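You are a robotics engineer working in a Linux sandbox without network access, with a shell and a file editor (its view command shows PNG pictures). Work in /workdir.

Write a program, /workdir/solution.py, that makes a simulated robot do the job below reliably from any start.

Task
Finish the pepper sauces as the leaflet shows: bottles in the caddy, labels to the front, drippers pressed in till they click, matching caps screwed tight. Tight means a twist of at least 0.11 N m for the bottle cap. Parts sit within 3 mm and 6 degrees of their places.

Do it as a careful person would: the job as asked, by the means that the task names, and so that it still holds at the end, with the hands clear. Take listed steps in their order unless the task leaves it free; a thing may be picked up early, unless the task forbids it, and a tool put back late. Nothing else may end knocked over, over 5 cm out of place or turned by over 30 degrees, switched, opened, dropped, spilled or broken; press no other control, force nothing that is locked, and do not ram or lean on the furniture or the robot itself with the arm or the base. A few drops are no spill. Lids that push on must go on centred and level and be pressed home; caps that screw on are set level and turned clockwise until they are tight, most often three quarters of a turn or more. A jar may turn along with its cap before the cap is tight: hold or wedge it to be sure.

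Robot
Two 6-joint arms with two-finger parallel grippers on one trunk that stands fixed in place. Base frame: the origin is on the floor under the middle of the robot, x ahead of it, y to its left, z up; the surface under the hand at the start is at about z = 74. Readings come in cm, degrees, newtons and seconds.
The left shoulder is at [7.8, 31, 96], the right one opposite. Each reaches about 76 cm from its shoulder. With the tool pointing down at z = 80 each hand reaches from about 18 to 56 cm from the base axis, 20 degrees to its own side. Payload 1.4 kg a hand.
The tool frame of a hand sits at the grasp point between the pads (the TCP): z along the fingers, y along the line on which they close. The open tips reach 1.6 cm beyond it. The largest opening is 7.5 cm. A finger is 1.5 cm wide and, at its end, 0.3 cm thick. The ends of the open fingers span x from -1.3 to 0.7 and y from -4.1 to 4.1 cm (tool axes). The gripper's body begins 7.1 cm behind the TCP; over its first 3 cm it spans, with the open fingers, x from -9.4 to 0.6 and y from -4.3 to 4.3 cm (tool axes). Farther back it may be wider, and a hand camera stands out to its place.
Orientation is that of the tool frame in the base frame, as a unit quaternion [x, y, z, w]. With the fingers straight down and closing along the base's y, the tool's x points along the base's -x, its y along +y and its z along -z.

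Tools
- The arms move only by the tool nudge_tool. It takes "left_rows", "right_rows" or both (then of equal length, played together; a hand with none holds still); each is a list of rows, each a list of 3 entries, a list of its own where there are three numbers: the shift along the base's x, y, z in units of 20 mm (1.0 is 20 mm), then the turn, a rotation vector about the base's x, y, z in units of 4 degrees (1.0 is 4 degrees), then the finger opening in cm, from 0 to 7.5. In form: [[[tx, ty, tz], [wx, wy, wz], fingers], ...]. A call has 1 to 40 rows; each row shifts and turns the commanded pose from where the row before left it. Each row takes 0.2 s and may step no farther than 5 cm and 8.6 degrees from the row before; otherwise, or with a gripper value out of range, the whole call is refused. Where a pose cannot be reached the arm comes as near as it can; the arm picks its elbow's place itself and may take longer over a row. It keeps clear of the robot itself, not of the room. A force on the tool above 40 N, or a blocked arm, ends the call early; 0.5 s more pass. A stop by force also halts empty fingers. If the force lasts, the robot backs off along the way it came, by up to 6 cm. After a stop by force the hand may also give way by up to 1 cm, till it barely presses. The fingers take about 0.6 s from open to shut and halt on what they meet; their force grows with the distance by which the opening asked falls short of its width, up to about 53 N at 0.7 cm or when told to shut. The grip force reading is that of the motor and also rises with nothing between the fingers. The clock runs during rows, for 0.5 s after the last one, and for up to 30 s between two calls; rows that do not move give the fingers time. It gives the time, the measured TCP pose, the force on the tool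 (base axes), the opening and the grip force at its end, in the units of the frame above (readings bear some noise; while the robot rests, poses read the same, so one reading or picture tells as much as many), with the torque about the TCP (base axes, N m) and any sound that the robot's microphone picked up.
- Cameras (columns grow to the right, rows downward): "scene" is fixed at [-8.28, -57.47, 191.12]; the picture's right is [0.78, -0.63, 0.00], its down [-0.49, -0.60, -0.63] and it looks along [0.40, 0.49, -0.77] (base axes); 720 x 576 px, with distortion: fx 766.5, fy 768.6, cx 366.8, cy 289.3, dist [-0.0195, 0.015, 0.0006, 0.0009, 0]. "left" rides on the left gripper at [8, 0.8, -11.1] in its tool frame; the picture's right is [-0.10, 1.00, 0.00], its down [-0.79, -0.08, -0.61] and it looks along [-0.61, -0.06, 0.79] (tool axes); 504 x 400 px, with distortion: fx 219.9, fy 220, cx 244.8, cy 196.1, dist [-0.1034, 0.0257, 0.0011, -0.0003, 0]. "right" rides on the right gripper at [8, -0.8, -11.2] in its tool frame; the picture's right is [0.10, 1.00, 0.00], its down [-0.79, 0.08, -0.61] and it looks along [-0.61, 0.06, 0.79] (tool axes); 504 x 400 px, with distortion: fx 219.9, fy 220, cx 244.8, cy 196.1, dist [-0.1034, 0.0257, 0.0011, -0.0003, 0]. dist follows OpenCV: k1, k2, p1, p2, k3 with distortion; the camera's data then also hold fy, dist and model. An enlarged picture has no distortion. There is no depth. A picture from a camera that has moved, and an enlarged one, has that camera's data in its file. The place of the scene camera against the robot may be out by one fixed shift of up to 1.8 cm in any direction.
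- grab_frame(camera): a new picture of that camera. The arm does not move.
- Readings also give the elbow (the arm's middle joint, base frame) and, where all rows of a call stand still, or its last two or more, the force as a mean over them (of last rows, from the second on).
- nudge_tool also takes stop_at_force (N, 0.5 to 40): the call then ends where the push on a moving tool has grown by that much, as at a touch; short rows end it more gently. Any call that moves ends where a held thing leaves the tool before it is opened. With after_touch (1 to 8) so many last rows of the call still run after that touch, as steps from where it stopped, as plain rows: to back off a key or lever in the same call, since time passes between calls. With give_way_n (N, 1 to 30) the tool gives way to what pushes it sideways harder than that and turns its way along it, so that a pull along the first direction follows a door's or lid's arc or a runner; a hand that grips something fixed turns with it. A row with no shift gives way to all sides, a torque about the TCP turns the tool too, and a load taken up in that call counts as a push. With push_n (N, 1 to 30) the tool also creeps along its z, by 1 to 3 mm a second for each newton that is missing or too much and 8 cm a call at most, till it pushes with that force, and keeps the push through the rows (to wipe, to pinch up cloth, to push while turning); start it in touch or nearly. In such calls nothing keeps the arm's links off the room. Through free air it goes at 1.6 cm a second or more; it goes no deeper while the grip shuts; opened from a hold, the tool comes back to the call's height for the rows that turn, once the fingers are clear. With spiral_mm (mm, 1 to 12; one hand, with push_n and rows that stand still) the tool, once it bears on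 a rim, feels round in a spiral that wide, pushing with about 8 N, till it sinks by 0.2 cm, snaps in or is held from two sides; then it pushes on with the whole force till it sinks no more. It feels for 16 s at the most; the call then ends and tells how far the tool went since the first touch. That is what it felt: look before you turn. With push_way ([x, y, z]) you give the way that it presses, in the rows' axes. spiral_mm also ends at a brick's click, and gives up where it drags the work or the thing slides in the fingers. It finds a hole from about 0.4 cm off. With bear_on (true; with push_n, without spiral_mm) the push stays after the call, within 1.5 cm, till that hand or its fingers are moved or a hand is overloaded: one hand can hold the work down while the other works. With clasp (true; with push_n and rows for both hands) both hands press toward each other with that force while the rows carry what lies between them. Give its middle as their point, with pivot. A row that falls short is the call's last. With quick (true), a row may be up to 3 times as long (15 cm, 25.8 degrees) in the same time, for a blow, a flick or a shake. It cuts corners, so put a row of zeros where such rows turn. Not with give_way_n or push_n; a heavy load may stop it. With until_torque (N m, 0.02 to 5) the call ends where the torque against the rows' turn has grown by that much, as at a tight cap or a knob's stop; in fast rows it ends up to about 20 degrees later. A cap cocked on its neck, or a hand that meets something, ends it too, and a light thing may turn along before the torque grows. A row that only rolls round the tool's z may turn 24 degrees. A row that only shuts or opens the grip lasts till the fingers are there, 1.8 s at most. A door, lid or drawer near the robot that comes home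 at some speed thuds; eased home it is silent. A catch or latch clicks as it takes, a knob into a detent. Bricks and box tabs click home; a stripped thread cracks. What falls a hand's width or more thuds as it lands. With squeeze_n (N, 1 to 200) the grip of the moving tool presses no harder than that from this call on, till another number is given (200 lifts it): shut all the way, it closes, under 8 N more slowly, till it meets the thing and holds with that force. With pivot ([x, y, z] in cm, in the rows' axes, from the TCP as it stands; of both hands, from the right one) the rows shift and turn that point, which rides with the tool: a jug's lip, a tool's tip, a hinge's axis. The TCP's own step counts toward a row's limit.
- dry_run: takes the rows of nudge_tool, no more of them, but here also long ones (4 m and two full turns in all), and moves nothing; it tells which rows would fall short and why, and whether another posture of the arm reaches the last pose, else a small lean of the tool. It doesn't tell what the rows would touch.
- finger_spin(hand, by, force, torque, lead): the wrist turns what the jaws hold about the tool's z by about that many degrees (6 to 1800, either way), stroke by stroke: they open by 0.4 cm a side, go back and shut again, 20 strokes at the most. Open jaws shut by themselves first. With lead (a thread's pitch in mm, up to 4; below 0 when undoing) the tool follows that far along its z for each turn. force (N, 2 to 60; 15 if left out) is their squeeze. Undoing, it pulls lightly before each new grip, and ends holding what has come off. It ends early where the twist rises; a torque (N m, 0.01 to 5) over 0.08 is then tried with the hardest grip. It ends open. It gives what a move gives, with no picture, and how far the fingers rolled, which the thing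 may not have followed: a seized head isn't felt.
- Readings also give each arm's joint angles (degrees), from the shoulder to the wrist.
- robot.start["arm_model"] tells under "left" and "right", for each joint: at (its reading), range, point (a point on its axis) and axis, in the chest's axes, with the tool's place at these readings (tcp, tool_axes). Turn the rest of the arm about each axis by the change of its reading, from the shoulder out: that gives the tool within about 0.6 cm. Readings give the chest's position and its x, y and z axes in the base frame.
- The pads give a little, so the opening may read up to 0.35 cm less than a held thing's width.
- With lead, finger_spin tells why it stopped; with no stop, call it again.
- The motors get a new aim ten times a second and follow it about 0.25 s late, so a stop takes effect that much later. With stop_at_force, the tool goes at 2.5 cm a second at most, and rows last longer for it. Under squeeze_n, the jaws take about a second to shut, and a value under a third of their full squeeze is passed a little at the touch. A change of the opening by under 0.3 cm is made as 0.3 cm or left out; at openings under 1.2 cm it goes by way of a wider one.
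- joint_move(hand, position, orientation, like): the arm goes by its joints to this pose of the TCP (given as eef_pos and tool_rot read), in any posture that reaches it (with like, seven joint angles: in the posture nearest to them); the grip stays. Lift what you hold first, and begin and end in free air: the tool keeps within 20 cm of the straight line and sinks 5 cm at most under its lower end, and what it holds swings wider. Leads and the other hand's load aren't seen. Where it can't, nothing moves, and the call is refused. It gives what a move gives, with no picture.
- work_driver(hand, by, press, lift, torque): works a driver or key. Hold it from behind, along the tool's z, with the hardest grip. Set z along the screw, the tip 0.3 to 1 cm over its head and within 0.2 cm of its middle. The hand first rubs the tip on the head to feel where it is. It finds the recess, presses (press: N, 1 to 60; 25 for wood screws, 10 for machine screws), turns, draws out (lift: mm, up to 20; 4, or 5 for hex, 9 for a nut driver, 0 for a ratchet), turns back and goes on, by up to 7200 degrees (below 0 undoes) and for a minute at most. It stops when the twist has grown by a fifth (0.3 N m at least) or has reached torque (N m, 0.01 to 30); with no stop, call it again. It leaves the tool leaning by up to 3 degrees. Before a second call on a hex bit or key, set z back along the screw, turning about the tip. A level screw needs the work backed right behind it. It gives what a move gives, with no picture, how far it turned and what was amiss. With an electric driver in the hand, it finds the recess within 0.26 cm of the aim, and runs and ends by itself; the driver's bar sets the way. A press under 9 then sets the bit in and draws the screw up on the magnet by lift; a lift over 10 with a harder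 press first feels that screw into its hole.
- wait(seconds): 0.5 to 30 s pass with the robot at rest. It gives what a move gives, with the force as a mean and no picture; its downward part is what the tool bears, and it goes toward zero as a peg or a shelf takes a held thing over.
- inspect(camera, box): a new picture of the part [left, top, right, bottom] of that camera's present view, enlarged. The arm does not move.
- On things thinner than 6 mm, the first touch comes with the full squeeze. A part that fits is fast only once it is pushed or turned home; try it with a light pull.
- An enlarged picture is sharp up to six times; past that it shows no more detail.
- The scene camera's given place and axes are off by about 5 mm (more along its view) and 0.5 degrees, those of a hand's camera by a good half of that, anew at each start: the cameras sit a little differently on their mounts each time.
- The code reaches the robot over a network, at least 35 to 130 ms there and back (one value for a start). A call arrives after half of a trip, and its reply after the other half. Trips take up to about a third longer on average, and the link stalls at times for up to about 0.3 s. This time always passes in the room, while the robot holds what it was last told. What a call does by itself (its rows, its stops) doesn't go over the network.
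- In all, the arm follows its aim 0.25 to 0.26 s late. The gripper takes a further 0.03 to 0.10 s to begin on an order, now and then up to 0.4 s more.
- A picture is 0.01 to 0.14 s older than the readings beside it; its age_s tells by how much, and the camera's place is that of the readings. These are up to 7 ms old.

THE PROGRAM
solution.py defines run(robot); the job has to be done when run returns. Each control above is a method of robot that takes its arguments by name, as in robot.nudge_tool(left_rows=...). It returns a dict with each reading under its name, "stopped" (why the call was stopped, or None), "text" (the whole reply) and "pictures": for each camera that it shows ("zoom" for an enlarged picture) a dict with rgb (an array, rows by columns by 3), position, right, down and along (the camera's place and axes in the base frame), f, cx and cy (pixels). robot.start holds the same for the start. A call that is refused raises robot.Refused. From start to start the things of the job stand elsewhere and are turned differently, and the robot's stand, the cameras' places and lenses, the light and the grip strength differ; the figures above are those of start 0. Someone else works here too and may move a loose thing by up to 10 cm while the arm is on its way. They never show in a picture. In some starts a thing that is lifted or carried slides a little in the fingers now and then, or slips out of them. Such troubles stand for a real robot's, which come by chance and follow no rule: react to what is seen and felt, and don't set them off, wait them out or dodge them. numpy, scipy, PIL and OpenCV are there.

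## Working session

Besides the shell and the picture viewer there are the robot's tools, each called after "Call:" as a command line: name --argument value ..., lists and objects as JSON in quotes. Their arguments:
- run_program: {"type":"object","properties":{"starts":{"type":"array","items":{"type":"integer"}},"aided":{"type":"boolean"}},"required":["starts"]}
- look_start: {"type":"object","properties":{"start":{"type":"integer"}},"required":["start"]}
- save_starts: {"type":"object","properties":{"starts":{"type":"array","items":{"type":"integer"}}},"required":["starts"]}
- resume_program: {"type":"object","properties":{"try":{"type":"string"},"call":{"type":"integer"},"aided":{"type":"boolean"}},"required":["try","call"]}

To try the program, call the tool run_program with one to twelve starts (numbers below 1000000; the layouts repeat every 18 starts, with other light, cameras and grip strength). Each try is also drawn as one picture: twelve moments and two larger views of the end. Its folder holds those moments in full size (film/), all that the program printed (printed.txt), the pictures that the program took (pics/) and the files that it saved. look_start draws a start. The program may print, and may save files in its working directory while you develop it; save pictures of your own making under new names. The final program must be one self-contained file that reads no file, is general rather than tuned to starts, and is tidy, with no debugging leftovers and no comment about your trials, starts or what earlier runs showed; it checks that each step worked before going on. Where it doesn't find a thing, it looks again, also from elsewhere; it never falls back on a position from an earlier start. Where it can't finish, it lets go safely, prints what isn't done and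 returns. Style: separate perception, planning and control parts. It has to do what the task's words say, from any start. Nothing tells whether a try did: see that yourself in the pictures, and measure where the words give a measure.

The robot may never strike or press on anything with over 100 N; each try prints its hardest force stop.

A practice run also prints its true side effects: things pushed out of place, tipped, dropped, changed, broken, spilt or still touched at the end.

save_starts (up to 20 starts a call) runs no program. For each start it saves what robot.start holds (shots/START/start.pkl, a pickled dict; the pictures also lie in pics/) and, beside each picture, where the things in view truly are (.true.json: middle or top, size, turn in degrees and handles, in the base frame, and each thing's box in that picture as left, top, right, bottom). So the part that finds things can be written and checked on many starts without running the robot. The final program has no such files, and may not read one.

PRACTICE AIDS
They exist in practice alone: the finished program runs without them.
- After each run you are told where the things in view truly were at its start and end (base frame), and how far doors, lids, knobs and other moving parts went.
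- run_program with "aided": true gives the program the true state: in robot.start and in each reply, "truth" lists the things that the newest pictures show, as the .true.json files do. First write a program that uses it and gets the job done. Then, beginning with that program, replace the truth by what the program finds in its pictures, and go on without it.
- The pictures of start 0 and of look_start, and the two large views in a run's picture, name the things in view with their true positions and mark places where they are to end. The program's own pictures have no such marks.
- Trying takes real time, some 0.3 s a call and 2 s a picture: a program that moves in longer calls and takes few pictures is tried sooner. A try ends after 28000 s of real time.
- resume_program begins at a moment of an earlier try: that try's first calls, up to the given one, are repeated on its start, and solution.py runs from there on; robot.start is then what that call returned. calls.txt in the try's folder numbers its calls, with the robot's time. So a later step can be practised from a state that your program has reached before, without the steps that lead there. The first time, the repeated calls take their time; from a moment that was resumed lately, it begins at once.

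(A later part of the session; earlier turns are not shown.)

```bash
cd /workdir/dev; cat src/a_geometry.py src/b_perception.py
```

```text
"""Finish the pepper sauce set: bottles into the caddy, drippers pressed in, caps screwed tight.

Lengths are in cm and angles in degrees. A pose is a 4 x 4 matrix in the base frame.
The file has five parts: geometry, perception, planning, control and the job itself.
"""
import contextlib
import functools
import itertools

import cv2
import numpy as np
from numpy.linalg import inv, norm
from scipy.ndimage import gaussian_filter1d
from scipy.spatial.transform import Rotation

# ======================================================================================
# Geometry: poses and the shapes of the parts and of the hand
# ======================================================================================

TABLE = 74.0
UP = np.array([0.0, 0.0, 1.0])
COLOURS = ("green", "yellow", "red")    # left to right, as on the leaflet and the caddy's strip
POCKET_PITCH, POCKET_FLOOR, CADDY_TOP = 7.5, 1.0, 4.0
BOTTLE_TOP, CAP_TOP, REST_TOP, REST_PITCH = 11.8, 3.5, 1.6, 5.0
CAP_LOOSE, CAP_TIGHT = BOTTLE_TOP - 0.65, BOTTLE_TOP - 1.25     # where a cap's rim stands on its bottle
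PLUG, FLANGE, SPOUT = 0.81, 0.93, 1.75  # a dripper's frame lies on the underside of its flange
FINGERTIP, OPEN = 1.6, 7.5


def turn(vector):
    """The rotation matrix of a rotation vector. Like the helpers below, it also takes stacks."""
    vector = np.array(vector, float)
    return Rotation.from_rotvec(vector.reshape(-1, 3), degrees=True).as_matrix().reshape(*vector.shape, 3)


def turn_of(frame):
    matrix = frame[..., :3, :3]
    return Rotation.from_matrix(matrix.reshape(-1, 3, 3)).as_rotvec(degrees=True).reshape(matrix.shape[:-1])


def about_z(angle):
    return turn(np.multiply.outer(angle, UP))


def spun(angle):
    return pose(rotation=about_z(angle))


def pose(position=(0, 0, 0), rotation=np.eye(3)):
    result = np.zeros((*np.broadcast_shapes(np.shape(position)[:-1], rotation.shape[:-2]), 4, 4))
    result[..., :3, :3], result[..., :3, 3], result[..., 3, 3] = rotation, position, 1
    return result


def place_of(frame):
    return frame[..., :3, 3]


def upright(place, yaw=0.0, z=TABLE):
    return pose(np.asarray(place, float)[..., :2] @ np.eye(2, 3) + z * UP, about_z(yaw))


def apply(frame, points):
    offset = place_of(frame) if np.ndim(points) == 1 or frame.ndim == 2 else place_of(frame)[..., None, :]
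    return np.asarray(points, float) @ frame[..., :3, :3].swapaxes(-1, -2) + offset


def shifted(frame, shift):
    return pose(shift) @ frame


def wrap(angle, period=360.0):
    return (angle + period / 2) % period - period / 2


def bearing(vector):
    return np.degrees(np.arctan2(vector[..., 1], vector[..., 0]))


def yaw_of(frame):
    return bearing(frame[..., :3, 0])


def tilt_of(frame):
    """How far a frame's z leans from the vertical, whether it points up or down."""
    return np.degrees(np.arccos(np.minimum(np.abs(frame[..., 2, 2]), 1)))


def levelled(frame, point):
    """The upright pose with the same turn about z that leaves one point of the frame where it is."""
    return pose(apply(frame, point), about_z(yaw_of(frame))) @ pose(-np.asarray(point, float))


def apart(a, b):
    return norm(a[..., :2, 3] - b[..., :2, 3], axis=-1)


def misfit(a, b):
    """How far two upright poses are apart, or turned against each other, as a share of what counts as out of place."""
    return np.maximum(apart(a, b) / 5, np.abs(wrap(yaw_of(a) - yaw_of(b))) / 30)


def glide(start, end, shares):
    """Poses at some shares of the way from one upright pose to another."""
    shares = np.asarray(shares, float)
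    return shifted(start @ spun(shares * wrap(yaw_of(end) - yaw_of(start))), np.multiply.outer(shares, place_of(end - start)))


def grid(*axes):
    return np.stack(np.meshgrid(*axes, indexing="ij"), -1).reshape(-1, len(axes)).astype(float)


def hand_pose(position, heading, tilt=0.0):
    """The fingers point down, then swing forward by `tilt`; the camera trails the heading."""
    return pose(position, about_z(heading) @ turn(np.multiply.outer(tilt, [0, -1, 0])) @ np.diag([-1.0, 1.0, -1.0]))


def heading_of(hand):
    return bearing(hand[..., :3, 1]) - 90.0


class Loft:
    """A solid through level sections, each a rounded rectangle.

    A section is (z, half length, half width, corner radius, mark[, x, y]). Its mark tells how its
    rim shows in a picture: 1 as a crease, 0 only in silhouette, -1 not dependably.
    """

    def __init__(self, sections, at=(0, 0, 0), hole=False, glass=False):
        table = np.array([(*row, 0, 0)[:7] for row in sections], float)
        table[:, [5, 6, 0]] += at
        self.table, self.hole, self.glass, self.sharp = table, hole, glass, table[:, 3].max() == 0
        count = 1 if self.sharp else 9
        angles = np.concatenate([np.linspace(0, np.pi / 2, count) + k * np.pi / 2 for k in range(4)])
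        signs = np.repeat([[1, 1], [-1, 1], [-1, -1], [1, -1]], count, 0)
        outward = np.c_[np.cos(angles), np.sin(angles)]
        self.rings = np.array([np.c_[signs * [a - r + 1e-4, b - r + 1e-4] + r * outward + [x, y],
                                     np.full(len(angles), z)] for z, a, b, r, _, x, y in table])
        self.next = np.roll(self.rings, -1, 1)
        self.normals = np.cross(self.next[1:] - self.rings[:-1], self.rings[1:] - self.next[:-1])

    def depth(self, points):
        """How far points lie inside the solid; negative outside."""
        z, table = points[..., 2], self.table
        a, b, r, x, y = (np.interp(z, table[:, 0], table[:, k]) for k in (1, 2, 3, 5, 6))
        dx, dy = np.abs(points[..., 0] - x) - a + r, np.abs(points[..., 1] - y) - b + r
        side = r - np.hypot(np.maximum(dx, 0), np.maximum(dy, 0)) - np.minimum(np.maximum(dx, dy), 0)
        return np.minimum(side, np.minimum(z - table[0, 0], table[-1, 0] - z + self.hole))

    def cloud(self, spacing=1.5):
        """Points that fill a sharp loft, or lie round the rims of a round one."""
        if not self.sharp:
            return self.rings[:, ::4].reshape(-1, 3)
        table, points = self.table, []
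        for z in np.linspace(table[0, 0], table[-1, 0], int(np.ptp(table[:, 0]) / spacing) + 2):
            a, b, x, y = (np.interp(z, table[:, 0], table[:, k]) for k in (1, 2, 5, 6))
            points.append(grid(*(np.linspace(m - h, m + h, int(2 * h / spacing) + 2) for m, h in ((x, a), (y, b))), [z]))
        return np.vstack(points)

    def edges(self, eye):
        """Starts and ends of the silhouette and crease segments, seen from `eye`."""
        facing = np.einsum("ijk,ijk->ij", self.normals, eye - self.rings[:-1]) > 0
        row = np.ones((1, facing.shape[1]), bool)
        faces = np.vstack([row & (eye[2] < self.table[0, 0]), facing, row & (eye[2] > self.table[-1, 0])])
        mark = self.table[:, 4:5]
        rim = ((faces[:-1] != faces[1:]) & (mark >= 0)) | ((faces[:-1] | faces[1:]) & (mark > 0))
        before = np.roll(facing, 1, 1)
        side = (facing | before) if self.sharp else (facing != before)
        if self.hole:
            rim, side = row & (mark > 0), side & False
        return (np.vstack([self.rings[rim], self.rings[:-1][side]]),
                np.vstack([self.next[rim], self.rings[1:][side]]))


class Shape:
    """A union of lofts, of which one that is a hole is taken out of those before it.

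    It looks the same after a turn of `period` about z, or is round. With a `lean` it is a part that has
    fallen over by that much, its top toward x; `kind` is then the shape of the part as it stands.
    """

    def __init__(self, *lofts, period=0, lean=0, kind=None):
        self.lofts, self.period, self.lean, self.kind = lofts, period, lean, kind or self
        self.solids = [loft for loft in lofts if not loft.hole]
        corners = np.vstack([loft.rings.reshape(-1, 3) for loft in self.solids])
        self.tipping = pose(rotation=turn([0, lean, 0])) @ pose(-kind.middle) if lean else pose()
        self.corners = apply(self.tipping, corners)
        low, high = self.corners.min(0), self.corners.max(0)
        self.middle, self.bottom = (low + high) / 2, low[2] * UP
        self.radius = norm(self.corners - self.middle, axis=1).max()
        self.cloud = apply(self.tipping, np.vstack([loft.cloud() for loft in self.solids]))
        first = Loft([(z, *high[:2], 0, 0) for z in (low[2], high[2])]) if lean else lofts[0]
        rim = first.rings[0][::1 if first.sharp else 4]
        self.foot = np.linspace(rim, np.roll(rim, 1, 0), 12 if first.sharp else 2, endpoint=False).reshape(-1, 3)

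    def resting(self, place, yaw=0.0):
        """Its pose on the table."""
        return upright(place, yaw, TABLE - self.bottom[2])

    def depth(self, points):
        depth, points = -np.inf, apply(inv(self.tipping), points) if self.lean else points
        for loft in self.lofts:
            depth = np.minimum(depth, -loft.depth(points)) if loft.hole else np.maximum(depth, loft.depth(points))
        return depth

    def edges(self, eye):
        starts, ends = zip(*(loft.edges(apply(inv(self.tipping), eye)) for loft in self.lofts))
        return apply(self.tipping, np.vstack(starts)), apply(self.tipping, np.vstack(ends))


def circle(z, radius, mark=0):
    return z, radius, radius, radius, mark


def dripper_head(z=0.0):
    return (Loft([circle(z, 0.99), circle(z + FLANGE, 1.0, 1), circle(z + 1.09, 0.51)]),
            Loft([circle(z + 1.09, 0.51, -1), circle(z + SPOUT, 0.305, 1)]),
            Loft([circle(z + SPOUT - 0.2, 0.12), circle(z + SPOUT, 0.12, 1)], hole=True))


@functools.lru_cache(64)
def hand_shape(opening):
    """The two fingers and the gripper's body, in the tool frame."""
    profile = ((-7.5, -9.4, 2.2), (-5.2, -6.0, 2.2), (-3.0, -3.5, 1.3), (-1.3, -2.2, 0.6), (1.6, -0.35, 0.25))
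    fingers = [Loft([(z, (0.58 - back) / 2, thick / 2, 0, 0, (0.58 + back) / 2, sign * (opening + thick) / 2)
                     for z, back, thick in profile]) for sign in (-1, 1)]
    return Shape(*fingers, Loft([(-11.0, 5.0, 5.6, 0, 0, -4.4, 0), (-6.0, 4.1, 5.6, 0, 0, -3.5, 0)]))


CADDY = Shape(Loft([(0, 11.8, 4.0, 0, -1), (CADDY_TOP, 11.8, 4.0, 0, 1)]),
              *(Loft([(POCKET_FLOOR, 2.07, 2.07, 0, 0), (3.77, 2.07, 2.07, 0, 1), (CADDY_TOP, 2.25, 2.25, 0, 1)],
                     (k * POCKET_PITCH, 0, 0), hole=True) for k in (-1, 0, 1)), period=180)
NECK = Shape(Loft([circle(9.0, 1.095, -1), circle(10.41, 1.107, -1)]),
             Loft([circle(10.41, 1.107, 1), circle(11.735, 1.113, 1), circle(BOTTLE_TOP, 1.075)], glass=True),
             Loft([circle(11.0, 0.647), circle(11.75, 0.647, 1), circle(BOTTLE_TOP, 0.9)], hole=True))
BOTTLE = Shape(Loft([(0, 1.97, 1.97, 0.5, 0), (7.8, 1.97, 1.97, 0.5, 0), (9.48, 0.79, 0.79, 0.17, -1)]), *NECK.lofts, period=90)
CAP = Shape(Loft([circle(0, 1.495), circle(3.33, 1.495, 1), circle(CAP_TOP, 1.35, 1)]),
            Loft([circle(0, 1.2, 1), circle(0.01, 0.01)], hole=True))
DRIPPER_HEAD = Shape(*dripper_head())
DRIPPER = Shape(*dripper_head(), Loft([circle(-PLUG, 0.507), circle(-0.65, 0.64), circle(0, 0.64, -1)]))
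PLUGGED = Shape(*BOTTLE.solids, *dripper_head(BOTTLE_TOP))
REST = Shape(Loft([(0, 7.5, 2.0, 0, -1), (REST_TOP, 7.5, 2.0, 0, 1)]), period=180)
TRUNK = Shape(Loft([(z, 4.0, 47.0, 0, 0) for z in (TABLE, TABLE + 12)], (11, 0, 0)))

# The ways in which a part can come to lie on the table, the upright one first.
LIES = {kind: [kind, *(Shape(*kind.lofts, period=360 * (lean < 180), lean=lean, kind=kind) for lean in leans)]
        for kind, leans in ((BOTTLE, [90]), (DRIPPER, [62, 90, 130]), (CAP, [90, 180]))}


@functools.lru_cache(16)
def laden_caddy(places):
    """The caddy with bottles standing in its pockets, at these places along it."""
    return Shape(*CADDY.lofts, *(Loft(loft.table, (x, 0, POCKET_FLOOR), loft.hole, loft.glass) for x in places for loft in BOTTLE.lofts))


class Trouble(Exception):
    """A step did not come off."""


class Moved(Trouble):
    """A thing is not where it was."""

    def __init__(self, thing):
        super().__init__(f"the {thing.name} is not where it was")
        self.thing = thing


class Thing:
    """A part of the job. It rides on its carrier, which is another part or an arm, or lies loose."""

    def __init__(self, name, shape, colour):
        self.name, self.shape, self.colour = name, shape, colour
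        self.faces = np.zeros(360 // (shape.period or 360))     # evidence for each side being the front
        self.astray = False         # whether it has got away, and so may lie any way up
        self.carrier = self.local = self.seat = None
        self.turned = 0.0           # how far a cap has been screwed on
        self.doubt = 0.0            # how far off its place may be
        self.sought = 0             # how many searches for it have come to nothing

    @property
    def known(self):
        return self.local is not None and (not self.seated or self.carrier.known)

    @property
    def seated(self):
        return isinstance(self.carrier, Thing)

    @property
    def base(self):
        """The thing at the bottom of its stack."""
        return self.carrier.base if self.seated else self

    @property
    def pose(self):
        if self.local is None:
            raise Trouble(f"the {self.name} has not been found")
        return self.local if self.carrier is None else self.carrier.pose @ self.local

    def put(self, frame, carrier=None):
        self.carrier, self.local = carrier, frame if carrier is None else inv(carrier.pose) @ frame

    def sit(self, carrier, seat):
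        self.carrier, self.local, self.seat = carrier, seat, seat

    def forget(self):
        self.carrier = self.local = None
        self.shape, self.astray = self.shape.kind, self.shape.kind in LIES
        self.faces[:] = 0

    def rides_on(self, other):
        return self.carrier is other or (self.seated and self.carrier.rides_on(other))

    @property
    def front(self):
        """The turn from its pose to the one that has its label or strip toward -y, or None while in doubt."""
        order = np.argsort(self.faces)
        best, second = self.faces[order[-1]], self.faces[order[-2]]
        if best - second > 0.5 and (best > 0.5 or second < -0.5):
            return spun(order[-1] * self.shape.period)
        return None


# ======================================================================================
# Perception: colour masks, coarse matching and edge fitting of the known shapes
# ======================================================================================

USUAL_WOOD = np.array([0.15, 0.26, 5.12])


def chroma(rgb):
    """Log red over green, log green over blue, and log brightness."""
    log = np.log(cv2.GaussianBlur(rgb, (0, 0), 0.8).astype(np.float32) + 8)
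    return np.dstack([log[..., 0] - log[..., 1], log[..., 1] - log[..., 2], log.mean(2)])


def camera_pose(picture):
    axes = np.array([picture["right"], picture["down"], picture["along"]]).T
    return pose(picture["position"], Rotation.from_matrix(axes).as_matrix())


class View:
    """A picture without distortion and the pose of its camera. Colours count from the table's wood."""
< truncated lines 343-367 >
...(1,))], -1) @ self.frame[:3, :3].T

    def on_level(self, pixels, z):
        ray = self.ray(pixels)
        return self.eye + ray * (z - self.eye[2]) / np.minimum(ray[..., 2:], -1e-3)

    def lookup(self, image, points):
        """The image's values at points in space, and which of the points are in open view."""
        pixels = np.rint(self.project(points)).astype(int)
        inside = ((pixels >= 3) & (pixels < self.size - 3)).all(-1)
        x, y = np.moveaxis(np.clip(pixels, 0, self.size - 1), -1, 0)
        return image[y, x], inside & (self.blind[y, x] == 0)

    def silhouette(self, shape, frame, glass=1):
        image = np.zeros(self.blind.shape, np.uint8)
        for loft in shape.solids:
            rings = np.clip(self.project(apply(frame @ shape.tipping, loft.rings)), -5000, 5000)
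            for band in zip(rings[:-1], rings[1:]):
                hull = cv2.convexHull(np.rint(np.vstack(band)).astype(np.int32))
                cv2.fillConvexPoly(image, hull, glass if loft.glass else 1)
        return image

    def in_sight(self, points, others):
        """Which of the points are in open view, with none of the other things before them."""
        toward = (self.eye - points) / norm(self.eye - points, axis=1, keepdims=True)
        sight, seen = points[:, None] + toward[:, None] * np.linspace(0.3, 18, 36)[:, None], self.lookup(self.blind, points)[1]
        for shape, frame in others:
            seen &= ~(shape.depth(apply(inv(frame), sight)) > -0.1).any(1)
        return seen

    def hidden(self, shape, frame, others):
        """Where the hand, or others of the things that stand nearer, hide a shape."""
        hidden, distance = self.blind > 0, norm(apply(frame, shape.middle) - self.eye)
        for other, other_frame in others:
            if norm(apply(other_frame, other.middle) - self.eye) < distance:
                hidden |= self.silhouette(other, other_frame) > 0
        return hidden

    def mask(self, colour):
        a, b, light = np.moveaxis(self.tint, 2, 0)
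        if colour == "green":
            olive = (a < 0) & (b > 0.2) & ((b < 0.55) | (light < -0.6))
            return olive | (a < -0.19) & (b > -0.08) & (a < b - 0.3)
        if colour == "yellow":
            return (a > -0.15) & (a < 0.36) & (b > 0.28) & (b > 1.8 * a + 0.12) & ~self.mask("green")
        if colour == "red":
            return (a > 0.33) & (b < 0.9 * a - 0.27)
        if colour == "brown":
            return (a > 0.09) & (a < 0.55) & (b > 0.9 * a - 0.27) & (b < 1.2 * a + 0.07)
        if colour == "white":
            return (a < -0.03) & (a > -0.25) & (b < -0.07) & (light > -0.75)
        if colour == "wood":
            return (np.abs(a - 0.01) < 0.08) & (b > -0.1) & (b < 0.2) & (light > -0.9)
        return (a > -0.17) & (a < 0.08) & (b > -0.35) & (b < 0.15)      # paper, in any light


def wood_colour(view):
    """The table's colour for this camera, from the stretch of it in front of the robot."""
    tint, seen = view.lookup(view.tint, grid(range(30, 60), range(-40, 40), [TABLE]))
    wood = tint[seen & (np.abs(tint[:, 0]) < 0.15) & (np.abs(tint[:, 1] - 0.03) < 0.16) & (tint[:, 2] > -0.8)]
    return USUAL_WOOD + (np.median(wood, 0) if len(wood) > 40 else 0)


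def table_edge(view, nearest):
    """How near to the robot the picture shows unbroken table, going back from x = `nearest`."""
    wood = view.mask("wood") & (view.tint[..., 2] > -0.5)
    for x in np.arange(nearest, 12, -0.5):
        values, seen = view.lookup(wood, grid([x], range(-20, 21), [TABLE]))
        if seen.sum() < 12 or values[seen].mean() < 0.6:
            break
        nearest = x
    return nearest


def visible_edges(view, shape, frame, others, spacing=4.0):
    """Points along the shape's edges that nothing hides, with the edges' directions."""
    eye = apply(inv(frame), view.eye)
    starts, ends = shape.edges(eye)
    lengths = norm(view.project(apply(frame, ends)) - view.project(apply(frame, starts)), axis=1).clip(1e-6, 2000)
    run = np.r_[0, np.cumsum(lengths)]
    at = np.arange(spacing / 2, run[-1], spacing)
    index = np.searchsorted(run, at) - 1
    along = (ends - starts)[index]
    points = starts[index] + along * ((at - run[index]) / lengths[index])[:, None]
    shown = view.lookup(view.blind, apply(frame, points))[1]
    points, along = points[shown], along[shown]
    toward = (eye - points) / norm(eye - points, axis=1, keepdims=True)
    sight = points[:, None] + toward[:, None] * np.r_[0, np.geomspace(0.1, 14, 30)][:, None]
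    hidden = (shape.depth(sight) > 0.03).any(1)
    for other, other_frame in others:
        hidden |= (other.depth(apply(inv(other_frame) @ frame, sight)) > 0.03).any(1)
    return points[~hidden], along[~hidden] / norm(along[~hidden], axis=1, keepdims=True)


def edge_pixels(view, frame, points, along):
    """Where edge points lie in the picture, and the directions across their edges."""
    pixels = view.project(apply(frame, points))
    tangents = view.project(apply(frame, points + 0.01 * along)) - pixels
    return pixels, tangents[:, ::-1] * [1, -1] / (norm(tangents, axis=1, keepdims=True) + 1e-12)


def edge_strength(slope):
    """A change of colour counts for more than one of brightness, which a shadow also makes."""
    grey = slope.mean(-1, keepdims=True)
    return np.sqrt(grey[..., 0] ** 2 + 3 * ((slope - grey) ** 2).sum(-1))


def profiles(image, pixels, normals, steps):
    """The image across each of the points, averaged a little way along the edge."""
    tangents = normals[:, ::-1] * [1, -1]
    taps = (pixels[:, None, None] + normals[:, None, None] * steps[:, None, None]
            + tangents[:, None, None] * np.arange(-2.0, 3.0)[:, None]).astype(np.float32).reshape(len(pixels), -1, 2)
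    values = cv2.remap(np.float32(image), taps[..., 0], taps[..., 1], cv2.INTER_LINEAR, borderMode=cv2.BORDER_REPLICATE)
    return values.reshape(len(pixels), len(steps), 5, -1).mean(2)


def edge_peaks(view, pixels, normals, reach, mask=None, expected=None):
    """Offsets and strengths of the edges across each point: those of the picture, or those of a
    mask that run the same way round as the expected one's."""
    steps = np.arange(-reach - 3, reach + 4.0)
    slope = gaussian_filter1d(profiles(view.log if mask is None else mask, pixels, normals, steps),
                              1.0, 1, order=1, mode="nearest")
    if mask is None:
        strength = edge_strength(slope)
    else:
        sense = np.rint(np.diff(profiles(expected, pixels, normals, np.array([-2.5, 2.5]))[..., 0]))
        strength = 0.25 * np.maximum(slope[..., 0] * sense, 0)
    before, here, after = strength[:, 2:-4], strength[:, 3:-3], strength[:, 4:-2]
    offsets = steps[3:-3] + 0.5 * (before - after) / np.minimum(before - 2 * here + after, -1e-6)
    return offsets, np.where((here > before) & (here >= after) & (here > 0.012), here, 0)


class Fit:
    """A fitted pose, with the share and the number of the edge points that the picture bears out."""

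    def __init__(self, frame, share=0.0, count=0, spread=None):
        self.frame, self.share, self.count, self.score = frame, share, count, 0.0
        self.spread = np.full(6, 9.0) if spread is None else spread

    def merit(self):
        return self.share + self.score / 2

    @property
    def sure(self):
        return self.share > 0.78 and self.score > 0.45 and self.count > 30


def fit_edges(view, shape, guess, slack, others=(), mask=None, axes=np.eye(4)):
    """Move the shape till its edges lie on the picture's, and first on a mask's outline if one is given.
    `slack` is the doubt in the guess: three shifts along and three turns about the `axes`."""
    axes, rough, reaches = np.kron(np.eye(2), axes[:3, :3]), () if mask is None else (16, 8), (5, 3, 3)
    prior = axes @ np.diag(np.r_[slack[:3], np.radians(slack[3:])] ** -2.0) @ axes.T
    frame = guess
    for stage, reach in enumerate((*rough, *reaches)):
        points, along = visible_edges(view, shape, frame, others)
        if len(points) < 10:
            return Fit(frame)
        pixels, normals = edge_pixels(view, frame, points, along)
        outline = (mask, view.silhouette(shape, frame, glass=0)) if stage < len(rough) else ()
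        offsets, strengths = edge_peaks(view, pixels, normals, reach, *outline)
        for width in np.geomspace(0.6 * reach, max(0.25 * reach, 0.7), 4):
            world, middle = apply(frame, points), apply(frame, shape.middle)
            gaps = offsets - ((view.project(world) - pixels) * normals).sum(1, keepdims=True)
            votes = np.sqrt(np.minimum(strengths / 0.08, 1)) * np.exp(-0.5 * (gaps / width) ** 2)
            best = np.arange(len(points)), votes.argmax(1)
            gap, vote = gaps[best], votes[best]
            local = (world - view.eye) @ view.frame[:3, :3]
            pull = np.c_[normals, -(normals * local[:, :2]).sum(1) / local[:, 2]] * view.f / local[:, 2:]
            pull = pull @ view.frame[:3, :3].T
            jacobian = np.c_[pull, np.cross(world - middle, pull)]
            weighted = jacobian.T * vote / (2 * width) ** 2
            back = np.r_[apply(guess, shape.middle) - middle, np.radians(turn_of(guess @ inv(frame)))]
            normal = weighted @ jacobian + prior
            step = np.linalg.solve(normal, weighted @ gap + prior @ back)
            rotation = turn(np.degrees(step[3:])) @ frame[:3, :3]
            frame = pose(middle + step[:3] - rotation @ shape.middle, rotation)
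    good = (vote > 0.1) & (np.abs(gap) < 1.3)
    spread = np.sqrt(np.diag(inv(normal)))
    return Fit(frame, good.mean(), good.sum(), np.r_[spread[:3], np.degrees(spread[3:])])


def match_edges(view, shape, guess, radius, depth, others=()):
    """Try every place within `radius` across the view and `depth` along it, and give the one at
    which the shape's edges meet the most edges of the picture."""
    points, along = visible_edges(view, shape, guess, others)
    if len(points) < 10:
        return guess
    local, normals = apply(inv(view.frame) @ guess, points), edge_pixels(view, guess, points, along)[1]
    middle = np.median(local, 0)
    scale = min(1.0, 30 * middle[2] / view.f / max(radius, 0.9))
    image = cv2.GaussianBlur(cv2.resize(view.log, None, fx=scale, fy=scale, interpolation=cv2.INTER_AREA), (0, 0), 0.9)
    down, right = np.gradient(image, axis=(0, 1))
    maps = [np.sqrt(np.minimum(edge_strength(right * np.cos(angle) + down * np.sin(angle)) / 0.08, 1))
            for angle in np.arange(8) * np.pi / 8]
    maps = np.array([np.pad(strength - cv2.GaussianBlur(strength, (0, 0), 3.0), 1) for strength in maps], np.float32)
    bins = np.rint(np.arctan2(normals[:, 1], normals[:, 0]) * 8 / np.pi).astype(int) % 8
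    across, best = np.linspace(-radius, radius, 2 * int(radius * view.f * scale / middle[2]) + 3), (-np.inf,)
    for farther in np.linspace(-depth, depth, 2 * int(np.ceil(depth / 0.2)) + 1):
        shift = middle * farther / middle[2]
        moved = (local + shift)[:, None]
        pixels = view.f * (moved[..., :2] + across[:, None]) / np.maximum(moved[..., 2:], 0.5) + view.centre
        x, y = np.moveaxis(np.clip(np.rint((pixels + 0.5) * scale + 0.5).astype(int), 0, np.array(maps.shape[:0:-1]) - 1), -1, 0)
        score = maps[bins[:, None, None], y[:, :, None], x[:, None, :]].mean(0) - 0.02 * np.add.outer(across ** 2, across ** 2) / radius ** 2
        row, column = np.unravel_index(score.argmax(), score.shape)
        best = max(best, (score[row, column], *(shift + [across[column], across[row], 0])))
    return shifted(guess, view.frame[:3, :3] @ best[1:])


def match_mask(view, shape, guess, mask, radius, others=()):
    """Slide the shape over its level, by up to `radius`, to where its silhouette best covers the
    mask and its surroundings do not. Gives the pose and a score from -1 to 1."""
    middle = apply(guess, shape.middle)
    per_cm = view.f / max(norm(middle - view.eye), 1.0)
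    evidence, inside = np.where(view.hidden(shape, guess, others), 0, 2.0 * mask - 1), view.silhouette(shape, guess, glass=0)
    scale = min(1.0, 7.0 / per_cm * max(1.0, 3.0 / shape.radius))
    evidence, inside = (cv2.resize(image.astype(np.float32), None, fx=scale, fy=scale, interpolation=cv2.INTER_AREA)
                        for image in (evidence, inside))
    if inside.sum() < 6:
        return guess, -1.0
    band = 2 * max(2, int(0.25 * np.sqrt(inside.sum()) ** 0.85)) + 1
    around = cv2.dilate(inside, np.ones((band, band))) - inside
    kernel = 0.6 * inside / inside.sum() - 0.4 * around / max(around.sum(), 1)
    x, y, w, h = cv2.boundingRect((kernel != 0).astype(np.uint8))
    pad = int(radius * per_cm * scale) + 1
    window = cv2.copyMakeBorder(evidence, pad, pad, pad, pad, cv2.BORDER_CONSTANT)[y:y + h + 2 * pad, x:x + w + 2 * pad]
    _, score, _, where = cv2.minMaxLoc(cv2.matchTemplate(window, kernel[y:y + h, x:x + w], cv2.TM_CCORR))
    moved = view.on_level(view.project(middle) + (np.array(where) - pad) / scale, middle[2])
    return shifted(guess, moved - middle), score


def match_pockets(view, guess, others):
    """Slide the caddy lengthwise to where its pockets cover the dark stretches of its top."""
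    top = grid(np.arange(-14, 14, 0.1), (-1.5, 0, 1.5), [CADDY_TOP])
    light, seen = view.lookup(view.tint[..., 2], apply(guess, top))[0], view.in_sight(apply(guess, top), others)
    best = (0.5, guess)
    for shift in np.arange(-3, 3, 0.1):
        used, wood = seen & (np.abs(top[:, 0] - shift) < 11.5), np.abs(wrap(top[:, 0] - shift, POCKET_PITCH)) > 2.15
        if min((used & wood).sum(), (used & ~wood).sum()) > 45:
            best = max(best, (np.corrcoef(light[used], wood[used])[0, 1], guess @ pose([shift, 0, 0])), key=lambda match: match[0])
    return best[1]


def fingertip_rays(view, tips):
    """The directions in which the two open fingertips are seen, or None against a dark background."""
    rays = []
    for tip in view.project(tips):
        half = int(view.f * 0.06)
        left, top = np.rint(tip - half).astype(int)
        light = view.tint[max(top, 0):top + 2 * half, max(left, 0):left + 2 * half, 2]
        if light.shape != (2 * half, 2 * half):
            return None
        dark, bright = np.percentile(light[-half // 2:], 8), np.median(light[:half])
        level = np.log((np.exp(dark) + np.exp(bright)) / 2)
        _, labels, stats, _ = cv2.connectedComponentsWithStats((light < min(level, dark + 0.6)).astype(np.uint8))
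        finger = np.bincount(labels[-1], minlength=2)[1:].argmax() + 1
        if bright - dark < 0.7 or finger >= len(stats) or stats[finger, cv2.CC_STAT_TOP] < 3:
            return None
        rows, columns = np.nonzero(labels == finger)
        apex = rows <= rows.min() + view.f * 0.004
        if np.ptp(columns[apex]) > view.f * 0.025:
            return None
        rays.append(view.ray([left + columns[apex].mean(), top + rows.min() - 0.5]))
    return rays
```

```bash
cd /workdir/dev; cat src/b_scene.py
```

```text
def seeds(view, thing, known):
    """Places at which the picture shows a large enough patch of the thing's colour with table round it,
    and none of the known things."""
    mask, wood = np.uint8(view.mask(thing.colour) & (view.blind == 0)), view.mask("wood")
    for other in known:
        if other.colour == thing.colour:
            mask[cv2.dilate(view.silhouette(other.shape, other.pose), np.ones((5, 5))) > 0] = 0
    mask = cv2.morphologyEx(cv2.morphologyEx(mask, cv2.MORPH_OPEN, np.ones((2, 2))), cv2.MORPH_CLOSE, np.ones((5, 5)))
    count, labels, stats, middles = cv2.connectedComponentsWithStats(mask)
    found = []
    for label in range(1, count):
        frame = thing.shape.resting(view.on_level(middles[label], TABLE + (thing.shape.middle - thing.shape.bottom)[2]))
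        area = stats[label, cv2.CC_STAT_AREA]
        if area > 15 and 15 < frame[0, 3] < 80 and abs(frame[1, 3]) < 65:
            share = area / max(view.silhouette(thing.shape, frame, glass=0).sum(), 1)
            near, far = (cv2.dilate(np.uint8(labels == label), np.ones((size, size))) for size in (5, 13))
            if 0.2 < share < 3 and wood[far > near].mean() > 0.25:
                found.append((abs(np.log(share / 0.8)), frame))
    return [frame for _, frame in sorted(found, key=lambda seed: seed[0])[:3]]


def share_of(view, mask, points, others=()):
    """The share of the points that lie on the mask, of those in plain sight, and the share in plain sight."""
    values, seen = view.lookup(mask, points)[0], view.in_sight(points, others)
    return values[seen].sum() / max(seen.sum(), 1), seen.mean()


def coverage(view, thing, frame, others):
    """How well a thing's colour fills its outline, but for labels and the like, and keeps within it; at most 1.
    A thing that is mostly hidden gets the benefit of the doubt where it is known to be."""
    inside, mask = view.silhouette(thing.shape, frame, glass=0), view.mask(thing.colour)
    distance = norm(apply(frame, thing.shape.middle) - view.eye)
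    band = np.ones((2 * int(0.8 * view.f / max(distance, 8)) + 1,) * 2)
    around = (cv2.dilate(inside, band) > inside) & (view.blind == 0)
    for other in others:
        around &= view.silhouette(*other) == 0
    shown = (inside > 0) & ~view.hidden(thing.shape, frame, others)
    if shown.sum() < 0.2 * inside.sum() + 20:
        return 0.5 if thing.known and apart(frame, thing.pose) < 1.5 else 0.0
    return min(mask[shown].mean() / (0.9 if thing.shape.kind is CAP else 0.7), 1) - mask[around].sum() / (around.sum() + 1)


def hollow_score(view, shape, frame):
    """How well the end of a cap that faces the camera agrees with its pose: the open end is dark within its rim."""
    own = frame @ shape.tipping
    eye, circle_points = apply(inv(own), view.eye), about_z(np.arange(0, 360, 15))[..., 0]
    is_open, end = eye[2] < CAP.middle[2], (eye[2] > CAP.middle[2]) * CAP_TOP * UP
    if shape.kind is not CAP or abs(eye[2] - end[2]) < 0.15 * norm(eye):
        return 0.0
    rim, inside = (np.median(view.lookup(view.tint[..., 2], apply(own, end + radius * circle_points))[0]) for radius in (1.33, 0.8))
    return np.clip(rim - inside - 0.1, -0.15, 0.15) * (1 if is_open else -1)


class Scene:
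    """Where the parts are, as last seen."""

    def __init__(self):
        self.caddy, self.rest = Thing("caddy", CADDY, "brown"), Thing("dripper rest", REST, "brown")
        self.bottles = {colour: Thing(colour + " bottle", BOTTLE, colour) for colour in COLOURS}
        self.caps = {colour: Thing(colour + " cap", CAP, colour) for colour in COLOURS}
        self.drippers = [Thing("dripper", DRIPPER, "white") for _ in COLOURS]
        self.things = [self.caddy, *self.bottles.values(), self.rest, *self.drippers, *self.caps.values()]
        for slot, dripper in enumerate(self.drippers, -1):
            dripper.sit(self.rest, pose([slot * REST_PITCH, 0, REST_TOP]))
        self.near_edge = 60.0

    def loose(self):
        return [thing for thing in self.things if thing.known and thing.carrier is None]

    def missing(self):
        return [thing for thing in self.things if thing.local is None and thing.sought < 2]

    def riders(self, carrier):
        return [thing for thing in self.things if thing.carrier is carrier]

    def pocket(self, colour):
        """Where a bottle belongs in the caddy's frame, with its label toward the caddy's strip; None till the label is found."""
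        place, front = pose([(COLOURS.index(colour) - 1) * POCKET_PITCH, 0, POCKET_FLOOR]), self.bottles[colour].front
        return None if front is None else self.caddy.front @ place @ inv(front)

    def around(self, thing, frame):
        """The shapes and poses of what may hide a thing that stands at `frame`."""
        nearby = [(other.shape, other.pose) for other in self.things
                  if other is not thing and other.known and not other.rides_on(thing)]
        riding = [(rider.shape, frame @ rider.local) for rider in self.riders(thing)]
        riding += [(top.shape, frame @ rider.local @ top.local) for rider in self.riders(thing) for top in self.riders(rider)]
        return riding + [(shape, at) for shape, at in nearby if apart(at, frame) < shape.radius + thing.shape.radius + 14]

    def gap(self, shape, frame, ignore=()):
        """How far a shape at each of some upright poses stays from the loose things."""
        points = np.vstack([apply(other.pose, other.shape.cloud) for other in self.loose() if other not in ignore])
        out = np.abs(apply(inv(frame), points)[..., :2]) - shape.foot[:, :2].max(0)
        return norm(np.maximum(out, 0), axis=-1).min(-1)

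    def examine(self, view, thing, guess, radius, yaws, lean):
        """The best fit of an upright thing near a guess, for a camera whose lean is in doubt by `lean`.
        Its `score` tells how well its colour fills its outline. The caddy is fitted together with the bottles in it."""
        shape, mask = thing.shape, view.mask(thing.colour)
        bottles = self.riders(thing) if shape is CADDY else []
        whole = laden_caddy(tuple(round(bottle.seat[0, 3], 1) for bottle in bottles)) if bottles else shape
        shift = max(1.0, np.radians(lean) * norm(place_of(guess) - view.eye))
        slack = np.array([shift, shift, shift, lean + 1.5, lean + 1.5, 6 if shape.period else 0.1])

        def others(frame):
            return self.around(thing, frame)[len(bottles):]

        def fitted(frame, outline=None):
            if outline is not None:
                fit = fit_edges(view, shape, frame, slack, self.around(thing, frame), outline)
                frame = fit.frame
            if outline is None or bottles:
                fit = fit_edges(view, whole, frame, slack, others(frame))
            fit.score = coverage(view, thing, fit.frame, self.around(thing, fit.frame))
            return fit

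        def matched(frame, across, depth):
            return fitted(match_edges(view, whole, frame, across, depth, others(frame)))

        def merit(fit):
            return fit.merit() - 0.03 * (radius < 2) * apart(fit.frame, guess)

        trials = [match_mask(view, shape, guess @ spun(yaw), mask, radius, self.around(thing, guess)) for yaw in yaws]
        fits = [fitted(frame, mask) for frame, score in sorted(trials, key=lambda trial: -trial[1])[:3] if score > 0.1]
        best = max(fits, key=merit, default=Fit(guess))
        if thing.known and radius < 5 and not best.sure:
            best = max(best, matched(guess, 1.5, 1.0), key=merit)
        start = levelled(best.frame if radius > 2 else guess, shape.middle)
        for yaw in (0, -10, 10, -20, 20)[:5 if shape is BOTTLE else 1]:
            if best.score > 0.4 and (best.share < 0.86 or yaw == 0):
                best = max(best, matched(start @ spun(yaw), 1.0, 1.0), key=merit)
        if shape is CADDY and best.score > 0.4:
            best = max(best, fitted(match_pockets(view, best.frame, self.around(thing, best.frame))), key=merit)
            start = best.frame
            for lengthwise in (-1.2, 1.2, -2.4, 2.4, -3.6, 3.6)[:2 if radius < 2 else 6]:
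                best = max(best, matched(start @ pose([lengthwise, 0, 0]), 0.7, 0.7), key=merit)
        return best

    def identify(self, view, thing, guess, radius, lean):
        """The best fit of a thing that may lie any way up. The thing takes on that lie."""
        pixel, found = view.project(apply(guess, thing.shape.middle)), []
        for shape in LIES[thing.shape.kind]:
            thing.shape, place = shape, view.on_level(pixel, TABLE + (shape.middle - shape.bottom)[2])
            fits = [self.examine(view, thing, shape.resting(place), radius, range(0, shape.period or 1, 15), lean)]
            if shape.period == 360:
                fits.append(self.examine(view, thing, fits[0].frame @ spun(180), 3, (0,), lean))
            found += [(fit.merit() + hollow_score(view, shape, fit.frame), shape, fit) for fit in fits]
        _, thing.shape, fit = max(found, key=lambda one: one[0])
        return fit

    def track_held(self, view, thing, hand):
        """The best fit of a held thing, which may have slid between the pads and pivoted about them.
        While it is all but hidden, it is taken to lie as it did."""
        others = [other for other in self.around(thing, thing.pose) if other[0] is not REST]
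        if len(visible_edges(view, thing.shape, thing.pose, others)[0]) < 50:
            return Fit(thing.pose, 0.5)
        slack = np.array([0.4, 0.12, 0.4, 1, 3, 1])
        best = fit_edges(view, thing.shape, thing.pose, slack, others, axes=hand)
        for radius, pivot in itertools.product((0.9, 2.5), (0, 4, -4, 9, -9, 15, -15, 23, -23, 32, -32)):
            start = hand @ pose(rotation=turn([0, pivot, 0])) @ thing.local
            fit = fit_edges(view, thing.shape, match_edges(view, thing.shape, start, radius, radius / 2, others), slack, others, axes=hand)
            if fit.share > best.share + 0.04 * bool(pivot) and fit.count > max(0.7 * best.count, 30):
                best = fit
            if best.share > (0.88 if radius < 1 and abs(pivot) < 20 else 0.7):
                break
        return best

    def track_standing(self, view, thing):
        """The best fit of a thing that stands close before the hand. Of a bottle with a dripper in it
        little shows but faint glass, so that is kept to the height that its pocket gives it."""
        others = [other for other in self.around(thing, thing.pose) if other[0] is not REST]
        if not any(rider.shape is DRIPPER for rider in self.riders(thing)):
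            shape = DRIPPER_HEAD if thing.shape is DRIPPER else thing.shape
            fits = []
            for across, depth in ((0.9, 0.5), (1.6, 1.4)):
                guess = match_edges(view, shape, thing.pose, across, depth, others)
                fits.append(fit_edges(view, shape, guess, np.array([0.3, 0.3, 0.3, 0.5, 0.5, 1]), others))
                if fits[0].share > 0.7:
                    break
            return fits[-1] if fits[-1].share > fits[0].share + 0.1 else fits[0]
        others = [other for other in others if other[0] is not DRIPPER or apart(other[1], thing.pose) > 2]
        guess = match_edges(view, PLUGGED, thing.pose, 0.9, 0.25, others)
        neck, level = (apply(frame, BOTTLE_TOP * UP) for frame in (guess, thing.carrier.pose @ thing.seat))
        guess = shifted(guess, view.on_level(view.project(neck), level[2]) - neck)
        return fit_edges(view, PLUGGED, guess, np.array([0.3, 0.3, 0.03, 0.5, 0.5, 1]), others)

    def stands_free(self, view, thing, frame):
        """Whether the table shows round the foot of a thing, as it does not round a drawing or a part of another."""
        ring = thing.shape.foot * (1 + 1.2 / np.abs(thing.shape.foot).max(0).clip(0.1))
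        wood, seen = share_of(view, view.mask("wood"), apply(frame, ring), [(thing.shape, frame), *self.around(thing, frame)])
        middle = apply(frame, thing.shape.middle)
        inside = [(np.abs(apply(inv(other.pose), middle)[:2]) < other.shape.foot[:, :2].max(0) + 0.5).all()
                  for other in self.loose() if other is not thing]
        return wood > 0.45 and seen > 0.1 and not any(inside)

    def bears_out(self, view, thing, fit, anew, doubt):
        """Whether a fit is that of a thing on the table, for a camera whose height is in doubt by so much.
        More is asked of a thing that is found anew."""
        leeway = (0.08 if fit.sure else 0.04) * norm(place_of(fit.frame) - view.eye) + 3 * doubt
        if tilt_of(fit.frame) > 12 or abs(apply(fit.frame, thing.shape.bottom)[2] - TABLE) > leeway:
            return False
        if anew and (fit.share < (0.78 if thing.astray and not thing.sought else 0.68) or not self.stands_free(view, thing, fit.frame)):
            return False
        return fit.sure or (fit.score > 0.55 and fit.share > 0.55 and fit.count > 30)

    def face_points(self, thing, side):
        """Where a bottle's label or the caddy's strip would be if this side were its front, and the way it faces."""
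        patch = grid(np.linspace(-10, 10, 30), [-4], [1.8, 2.5, 3.2]) if thing is self.caddy else grid(
            np.linspace(-1.1, 1.1, 7), [-2], np.linspace(4.3, 7.2, 9))
        frame = thing.pose @ spun(side * thing.shape.period)
        return apply(frame, patch), -frame[:3, 1]

    def read_faces(self, view, thing):
        """Add what a picture shows of a bottle's label or of the caddy's strip."""
        others = self.around(thing, thing.pose)
        for side in range(len(thing.faces)):
            points, normal = self.face_points(thing, side)
            toward = view.eye - points.mean(0)
            if normal @ toward > 0.2 * norm(toward):
                paper, seen = share_of(view, view.mask("paper"), points, others)
                plain = share_of(view, view.mask(thing.colour), points, others)[0]
                thing.faces[side] += (seen > 0.4) * seen * (int(paper > 0.4) - int(paper < 0.15 and plain > 0.4))
```

```bash
cd /workdir/dev; sed -n 18,52p src/b_perception.py; cat src/c_planning.py
```

```text
    return pose(picture["position"], Rotation.from_matrix(axes).as_matrix())


class View:
    """A picture without distortion and the pose of its camera. Colours count from the table's wood."""

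    def __init__(self, picture, frame, wood=USUAL_WOOD):
        self.rgb, self.frame = np.ascontiguousarray(picture["rgb"]), frame
        self.f, self.centre = float(picture["f"]), np.array([picture["cx"], picture["cy"]], float)
        self.size = np.array(self.rgb.shape[1::-1])
        self.blind = np.zeros(self.rgb.shape[:2], np.uint8)
        if "dist" in picture:
            lens = np.array([[self.f, 0, self.centre[0]], [0, self.f, self.centre[1]], [0, 0, 1]])
            raw = lens.copy()
            raw[1, 1] = picture.get("fy", self.f)
            self.rgb = cv2.undistort(self.rgb, raw, np.asarray(picture["dist"], float), None, lens)
        self.log = np.log(self.rgb.astype(np.float32) + 20)
        self.tint = chroma(self.rgb) - np.asarray(wood, np.float32)

    @property
    def eye(self):
        return self.frame[:3, 3]

    def project(self, points):
        local = (np.asarray(points) - self.eye) @ self.frame[:3, :3]
        return self.f * local[..., :2] / np.maximum(local[..., 2:], 0.5) + self.centre

    def ray(self, pixels):
        flat = (np.asarray(pixels, float) - self.centre) / self.f
        return np.concatenate([flat, np.ones(flat.shape[:-1] + (1,))], -1) @ self.frame[:3, :3].T

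    def on_level(self, pixels, z):
        ray = self.ray(pixels)
        return self.eye + ray * (z - self.eye[2]) / np.minimum(ray[..., 2:], -1e-3)



# ======================================================================================
# Planning: what the arms can reach, and ways that keep clear of things
# ======================================================================================

JOINTS = [0, 1, 3, 4, 5, 6]     # the arm model lists a seventh joint, which is fixed
SHOULDER, ELBOW = 1, 2
SPILL = 30.0                    # how far an open bottle may lean


class Kinematics:
    """One arm's joints, built from the robot's own model."""

    def __init__(self, model, chest):
        self.rest = np.array(model["at"])[JOINTS]
        self.low, self.high = np.array(model["range"], float)[JOINTS].T
        self.low[ELBOW] += 10       # a nearly straight elbow is of no use
        self.points = apply(chest, np.array(model["point"])[JOINTS])
        axes = np.array(model["axis"])[JOINTS] @ chest[:3, :3].T
        self.axes = axes / norm(axes, axis=1, keepdims=True)
        self.tool = chest @ pose(model["tcp"], Rotation.from_matrix(np.array(model["tool_axes"]).T).as_matrix())
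        self.shoulder = self.points[0]

    def forward(self, joints):
        """The tool's pose, its shift and turn per degree of each joint, and the joints' places."""
        spins = turn(self.axes * (joints - self.rest)[..., None])
        links = pose(self.points - (spins @ self.points[..., None])[..., 0], spins)
        for k in range(1, 6):
            links[..., k, :, :] = links[..., k - 1, :, :] @ links[..., k, :, :]
        axes, points = ((links[..., :3, :3] @ own[..., None])[..., 0] for own in (self.axes, self.points))
        points, tool = points + place_of(links), links[..., -1, :, :] @ self.tool
        shifts = np.radians(np.cross(axes, place_of(tool)[..., None, :] - points))
        return tool, np.concatenate([shifts, axes], -1).swapaxes(-1, -2), points

    def radial(self, point):
        return bearing(point - self.shoulder)

    def distance(self, point):
        return norm((point - self.shoulder)[..., :2], axis=-1)

    def twist(self, tool):
        """The hand's heading, counted from the way out from the shoulder."""
        return wrap(heading_of(tool) - self.radial(place_of(tool)))

    def inverse(self, target, joints=None, slack=0.002):
        """Joints for poses. They are not numbers where a pose is missed by more than `slack` cm, or ten times as many degrees."""
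        if joints is None:
            joints = np.tile(self.rest, (*target.shape[:-2], 1))
            joints[..., 0] += self.axes[0, 2] * (self.radial(place_of(target)) - self.radial(place_of(self.tool)))
            joints[..., 5] += self.axes[5, 2] * (self.twist(target) - self.twist(self.tool))
        scale = np.array([1, 1, 1, 0.1, 0.1, 0.1])
        for _ in range(20):
            tool, jacobian, _ = self.forward(joints)
            error = scale * np.concatenate([place_of(target - tool), turn_of(target @ inv(tool))], -1)
            miss = norm(error, axis=-1, keepdims=True)
            if miss.max() < 0.002:
                break
            back = jacobian.swapaxes(-1, -2) * scale
            pull = (back @ error[..., None])[..., 0]
            back = back * np.where(pull > 0, joints < self.high, joints > self.low)[..., None]
            step = np.linalg.solve(back @ back.swapaxes(-1, -2) + 2e-5 * np.eye(6), back @ error[..., None])[..., 0]
            joints = np.clip(joints + step * 25 / np.maximum(np.abs(step).max(-1, keepdims=True), 25), self.low, self.high)
        return np.where(miss < slack, joints, np.nan)

    def margin(self, joints):
        """Degrees left to the nearest joint limit."""
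        return np.nan_to_num(np.minimum(joints - self.low, self.high - joints).min(-1), nan=-90.0)

    def straight(self, start, target, step=2.5):
        """Poses along a straight way with gentle ends. The heading turns the way round that the wrist allows."""
        swing = self.twist(target) - self.twist(start) + wrap(self.radial(place_of(target)) - self.radial(place_of(start)))
        shift, lean = place_of(target - start), turn_of(about_z(-swing) @ target[:3, :3] @ start[:3, :3].T)
        count = int(1.4 * max(norm(shift) / step, np.hypot(swing, norm(lean)) / 7.0)) + 1
        share = np.arange(1, count + 1) / count
        share -= 0.4 * np.sin(2 * np.pi * share) / (2 * np.pi)
        return pose(place_of(start) + np.outer(share, shift),
                    about_z(swing * share) @ turn(np.outer(share, lean)) @ start[:3, :3])


def box(low, high, frame=np.eye(4)):
    return inv(frame @ pose(np.add(low, high) / 2)), np.subtract(high, low) / 2


class Space:
    """The room that an arm has: between the parts, the robot, the parked other arm and the unsurveyed surroundings."""

    def __init__(self, scene, arms):
        self.scene, self.arms = scene, arms
        self.fixed = [box((-99, -47, 0), (15, 47, 85))]
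        self.fixed += [box(arm.kinematics.shoulder + [-6, -6, -20], arm.kinematics.shoulder + [6, 6, 9]) for arm in arms]
        self.bounds, self.taken, self.leeway = [], np.zeros((0, 3)), 0.0

    def occupied(self):
        corners = apply(self.scene.caddy.pose, CADDY.foot) - [1.5, 0, 0]
        return np.vstack([corners, *(place_of(thing.pose) for thing in self.scene.loose())])

    def fence(self):
        """Keep the arms to the stretch of table that the parts take up, or did at first: beyond it stand the leaflets and other things."""
        taken, self.bounds = np.vstack([self.taken, self.occupied()]), []
        for low, high, beside, gap, lean in ((0, 99, 2, 7.0, 20.0), (-99, 5, 4, 4.3, 8.0), (-99, 15, 12, 4.3, 8.0)):
            own = taken[(taken[:, 1] > low - beside) & (taken[:, 1] < high + beside)]
            foot = pose((own[:, 0].max(initial=40) + gap + self.leeway, 0, TABLE), turn([0, lean, 0]))
            self.bounds.append(box((0, low, 0), (40, high, 27), foot))
        self.bounds.append(box((15, max(taken[:, 1].max() + 14, 44), 0), (99, 199, 110)))
        self.bounds.append(box((15, -199, 0), (99, min(taken[:, 1].min() - 11, -39), 110)))

    def widen(self):
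        """Venture a little farther out, where the fence leaves no way to do the job."""
        self.leeway = min(self.leeway + 1.0, 3.0)
        self.fence()

    def clearance(self, arm, joints, opening, load=None, ignore=()):
        """The least gap to anything, for each of some postures. The fingers may come close to the table."""
        boxes = self.fixed + self.bounds
        for thing in self.scene.things:
            if thing.known and thing not in ignore and thing.base is not load:
                boxes += [box(loft.rings.min((0, 1)), loft.rings.max((0, 1)), thing.pose @ thing.shape.tipping)
                          for loft in thing.shape.solids]
        tools, balls = arm.balls(joints)
        cloud = apply(tools, hand_shape(round(opening, 1)).cloud)
        if load is not None:
            cloud = np.concatenate([cloud, apply(tools @ load.local, load.shape.cloud)], 1)
        gaps = np.minimum(cloud[..., 2].min(1) + 2, (balls[..., 2] - balls[..., 3]).min(1)) - TABLE
        if load is not None and load.shape is BOTTLE:
            gaps = np.minimum(gaps, SPILL - tilt_of(tools @ load.local))
        points = np.concatenate([balls[..., :3], cloud], 1).astype(np.float32)
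        radii = np.r_[balls[0, :, 3], np.zeros(cloud.shape[1])]
        for frame, half in boxes:
            out = np.abs(apply(frame, points)) - half
            gaps = np.minimum(gaps, (norm(np.maximum(out, 0), axis=-1) + np.minimum(out.max(-1), 0) - radii).min(1))
        other = self.arms[arm is self.arms[0]]
        theirs = other.balls(other.solve(other.parking))[1]
        between = norm(balls[:, :, None, :3] - theirs[:, :3], axis=-1) - balls[:, :, None, 3] - theirs[:, 3]
        return np.minimum(gaps, between.min((1, 2)) - 2)

    def cost(self, arm, tools, opening, load=None, ignore=()):
        """How awkward each of some hand poses is; infinite where it is out of reach or blocked."""
        flat = tools.reshape(-1, 4, 4)
        joints, cost = arm.solve(flat), np.full(len(flat), np.inf)
        margin = arm.kinematics.margin(joints)
        good = margin > 2
        if good.any():
            gaps = self.clearance(arm, joints[good], opening, load, ignore)
            cramped = np.maximum(2.0 - gaps, 0) ** 2 + 4 * np.maximum(1 - margin[good] / 15, 0) ** 2
            cost[good] = np.where(gaps > 0.25, cramped, np.inf)
        return cost.reshape(tools.shape[:-2])

    @staticmethod
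    def detours(kinematics, start, target):
        """Poses along ways from one pose to another: straight, then going up and in toward the shoulder more and more."""
        ends = np.array([start, target])
        reach = kinematics.distance(place_of(ends))[:, None]
        yield kinematics.straight(start, target)
        for rise, pull in sorted(grid([0, 4, 8, 12, 17], [0, 4, 9, 15]).tolist(), key=sum):
            inward = (kinematics.shoulder - place_of(ends)) * [1, 1, 0] / reach * np.clip(reach - 30, 0, pull)
            stops = start, *shifted(ends, inward + np.outer(ends[:, 2, 3].max() + rise - ends[:, 2, 3], UP)), target
            yield np.concatenate([kinematics.straight(a, b) for a, b in zip(stops, stops[1:])])

    @staticmethod
    def escapes(kinematics, start, goal, gaps):
        """Ways by the joints alone that leave both ends farther and farther, each time to where there is most room."""
        steps = np.random.default_rng(0).normal(0, (4, 7, 9, 9, 6, 6), (120, 6))
        out, back = [start], [goal]
        for _ in range(5):
            for leg in (out, back):
                ways = np.linspace(leg[-1], np.clip(leg[-1] + steps, kinematics.low + 3, kinematics.high - 3), 5)[1:]
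                room = gaps(ways.reshape(-1, 6)).reshape(4, -1)
                leg += list(ways[:, np.argmax(3 * np.minimum(room.min(0), 2) + np.minimum(room[-1], 10))])
            between = np.linspace(out[-1], back[-1], int(np.abs(out[-1] - back[-1]).max() / 3.5) + 2)
            yield np.vstack([out, between, back[::-1]])

    def way(self, arm, target):
        """Joints along a clear way to a pose; or None."""
        gaps = functools.partial(self.clearance, arm, opening=arm.width if arm.load else max(arm.width, arm.opening), load=arm.load)
        goal, best = arm.solve(target), (-np.inf, None)
        if np.isnan(goal).any():
            return None
        wanted = min(3.0, gaps(np.array([arm.joints, goal])).min() - 0.15)
        enough = min(wanted - 0.5, 0.8)
        for paths, bar in ((map(arm.solve, self.detours(arm.kinematics, arm.pose, target)), wanted),
                           (self.escapes(arm.kinematics, arm.joints, goal, gaps), enough)):
            while best[0] < bar and (path := next(paths, None)) is not None:
                if not np.isnan(path).any():
                    best = max(best, (gaps(path).min(), path), key=lambda choice: choice[0])
        return best[1] if best[0] >= enough else None
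```

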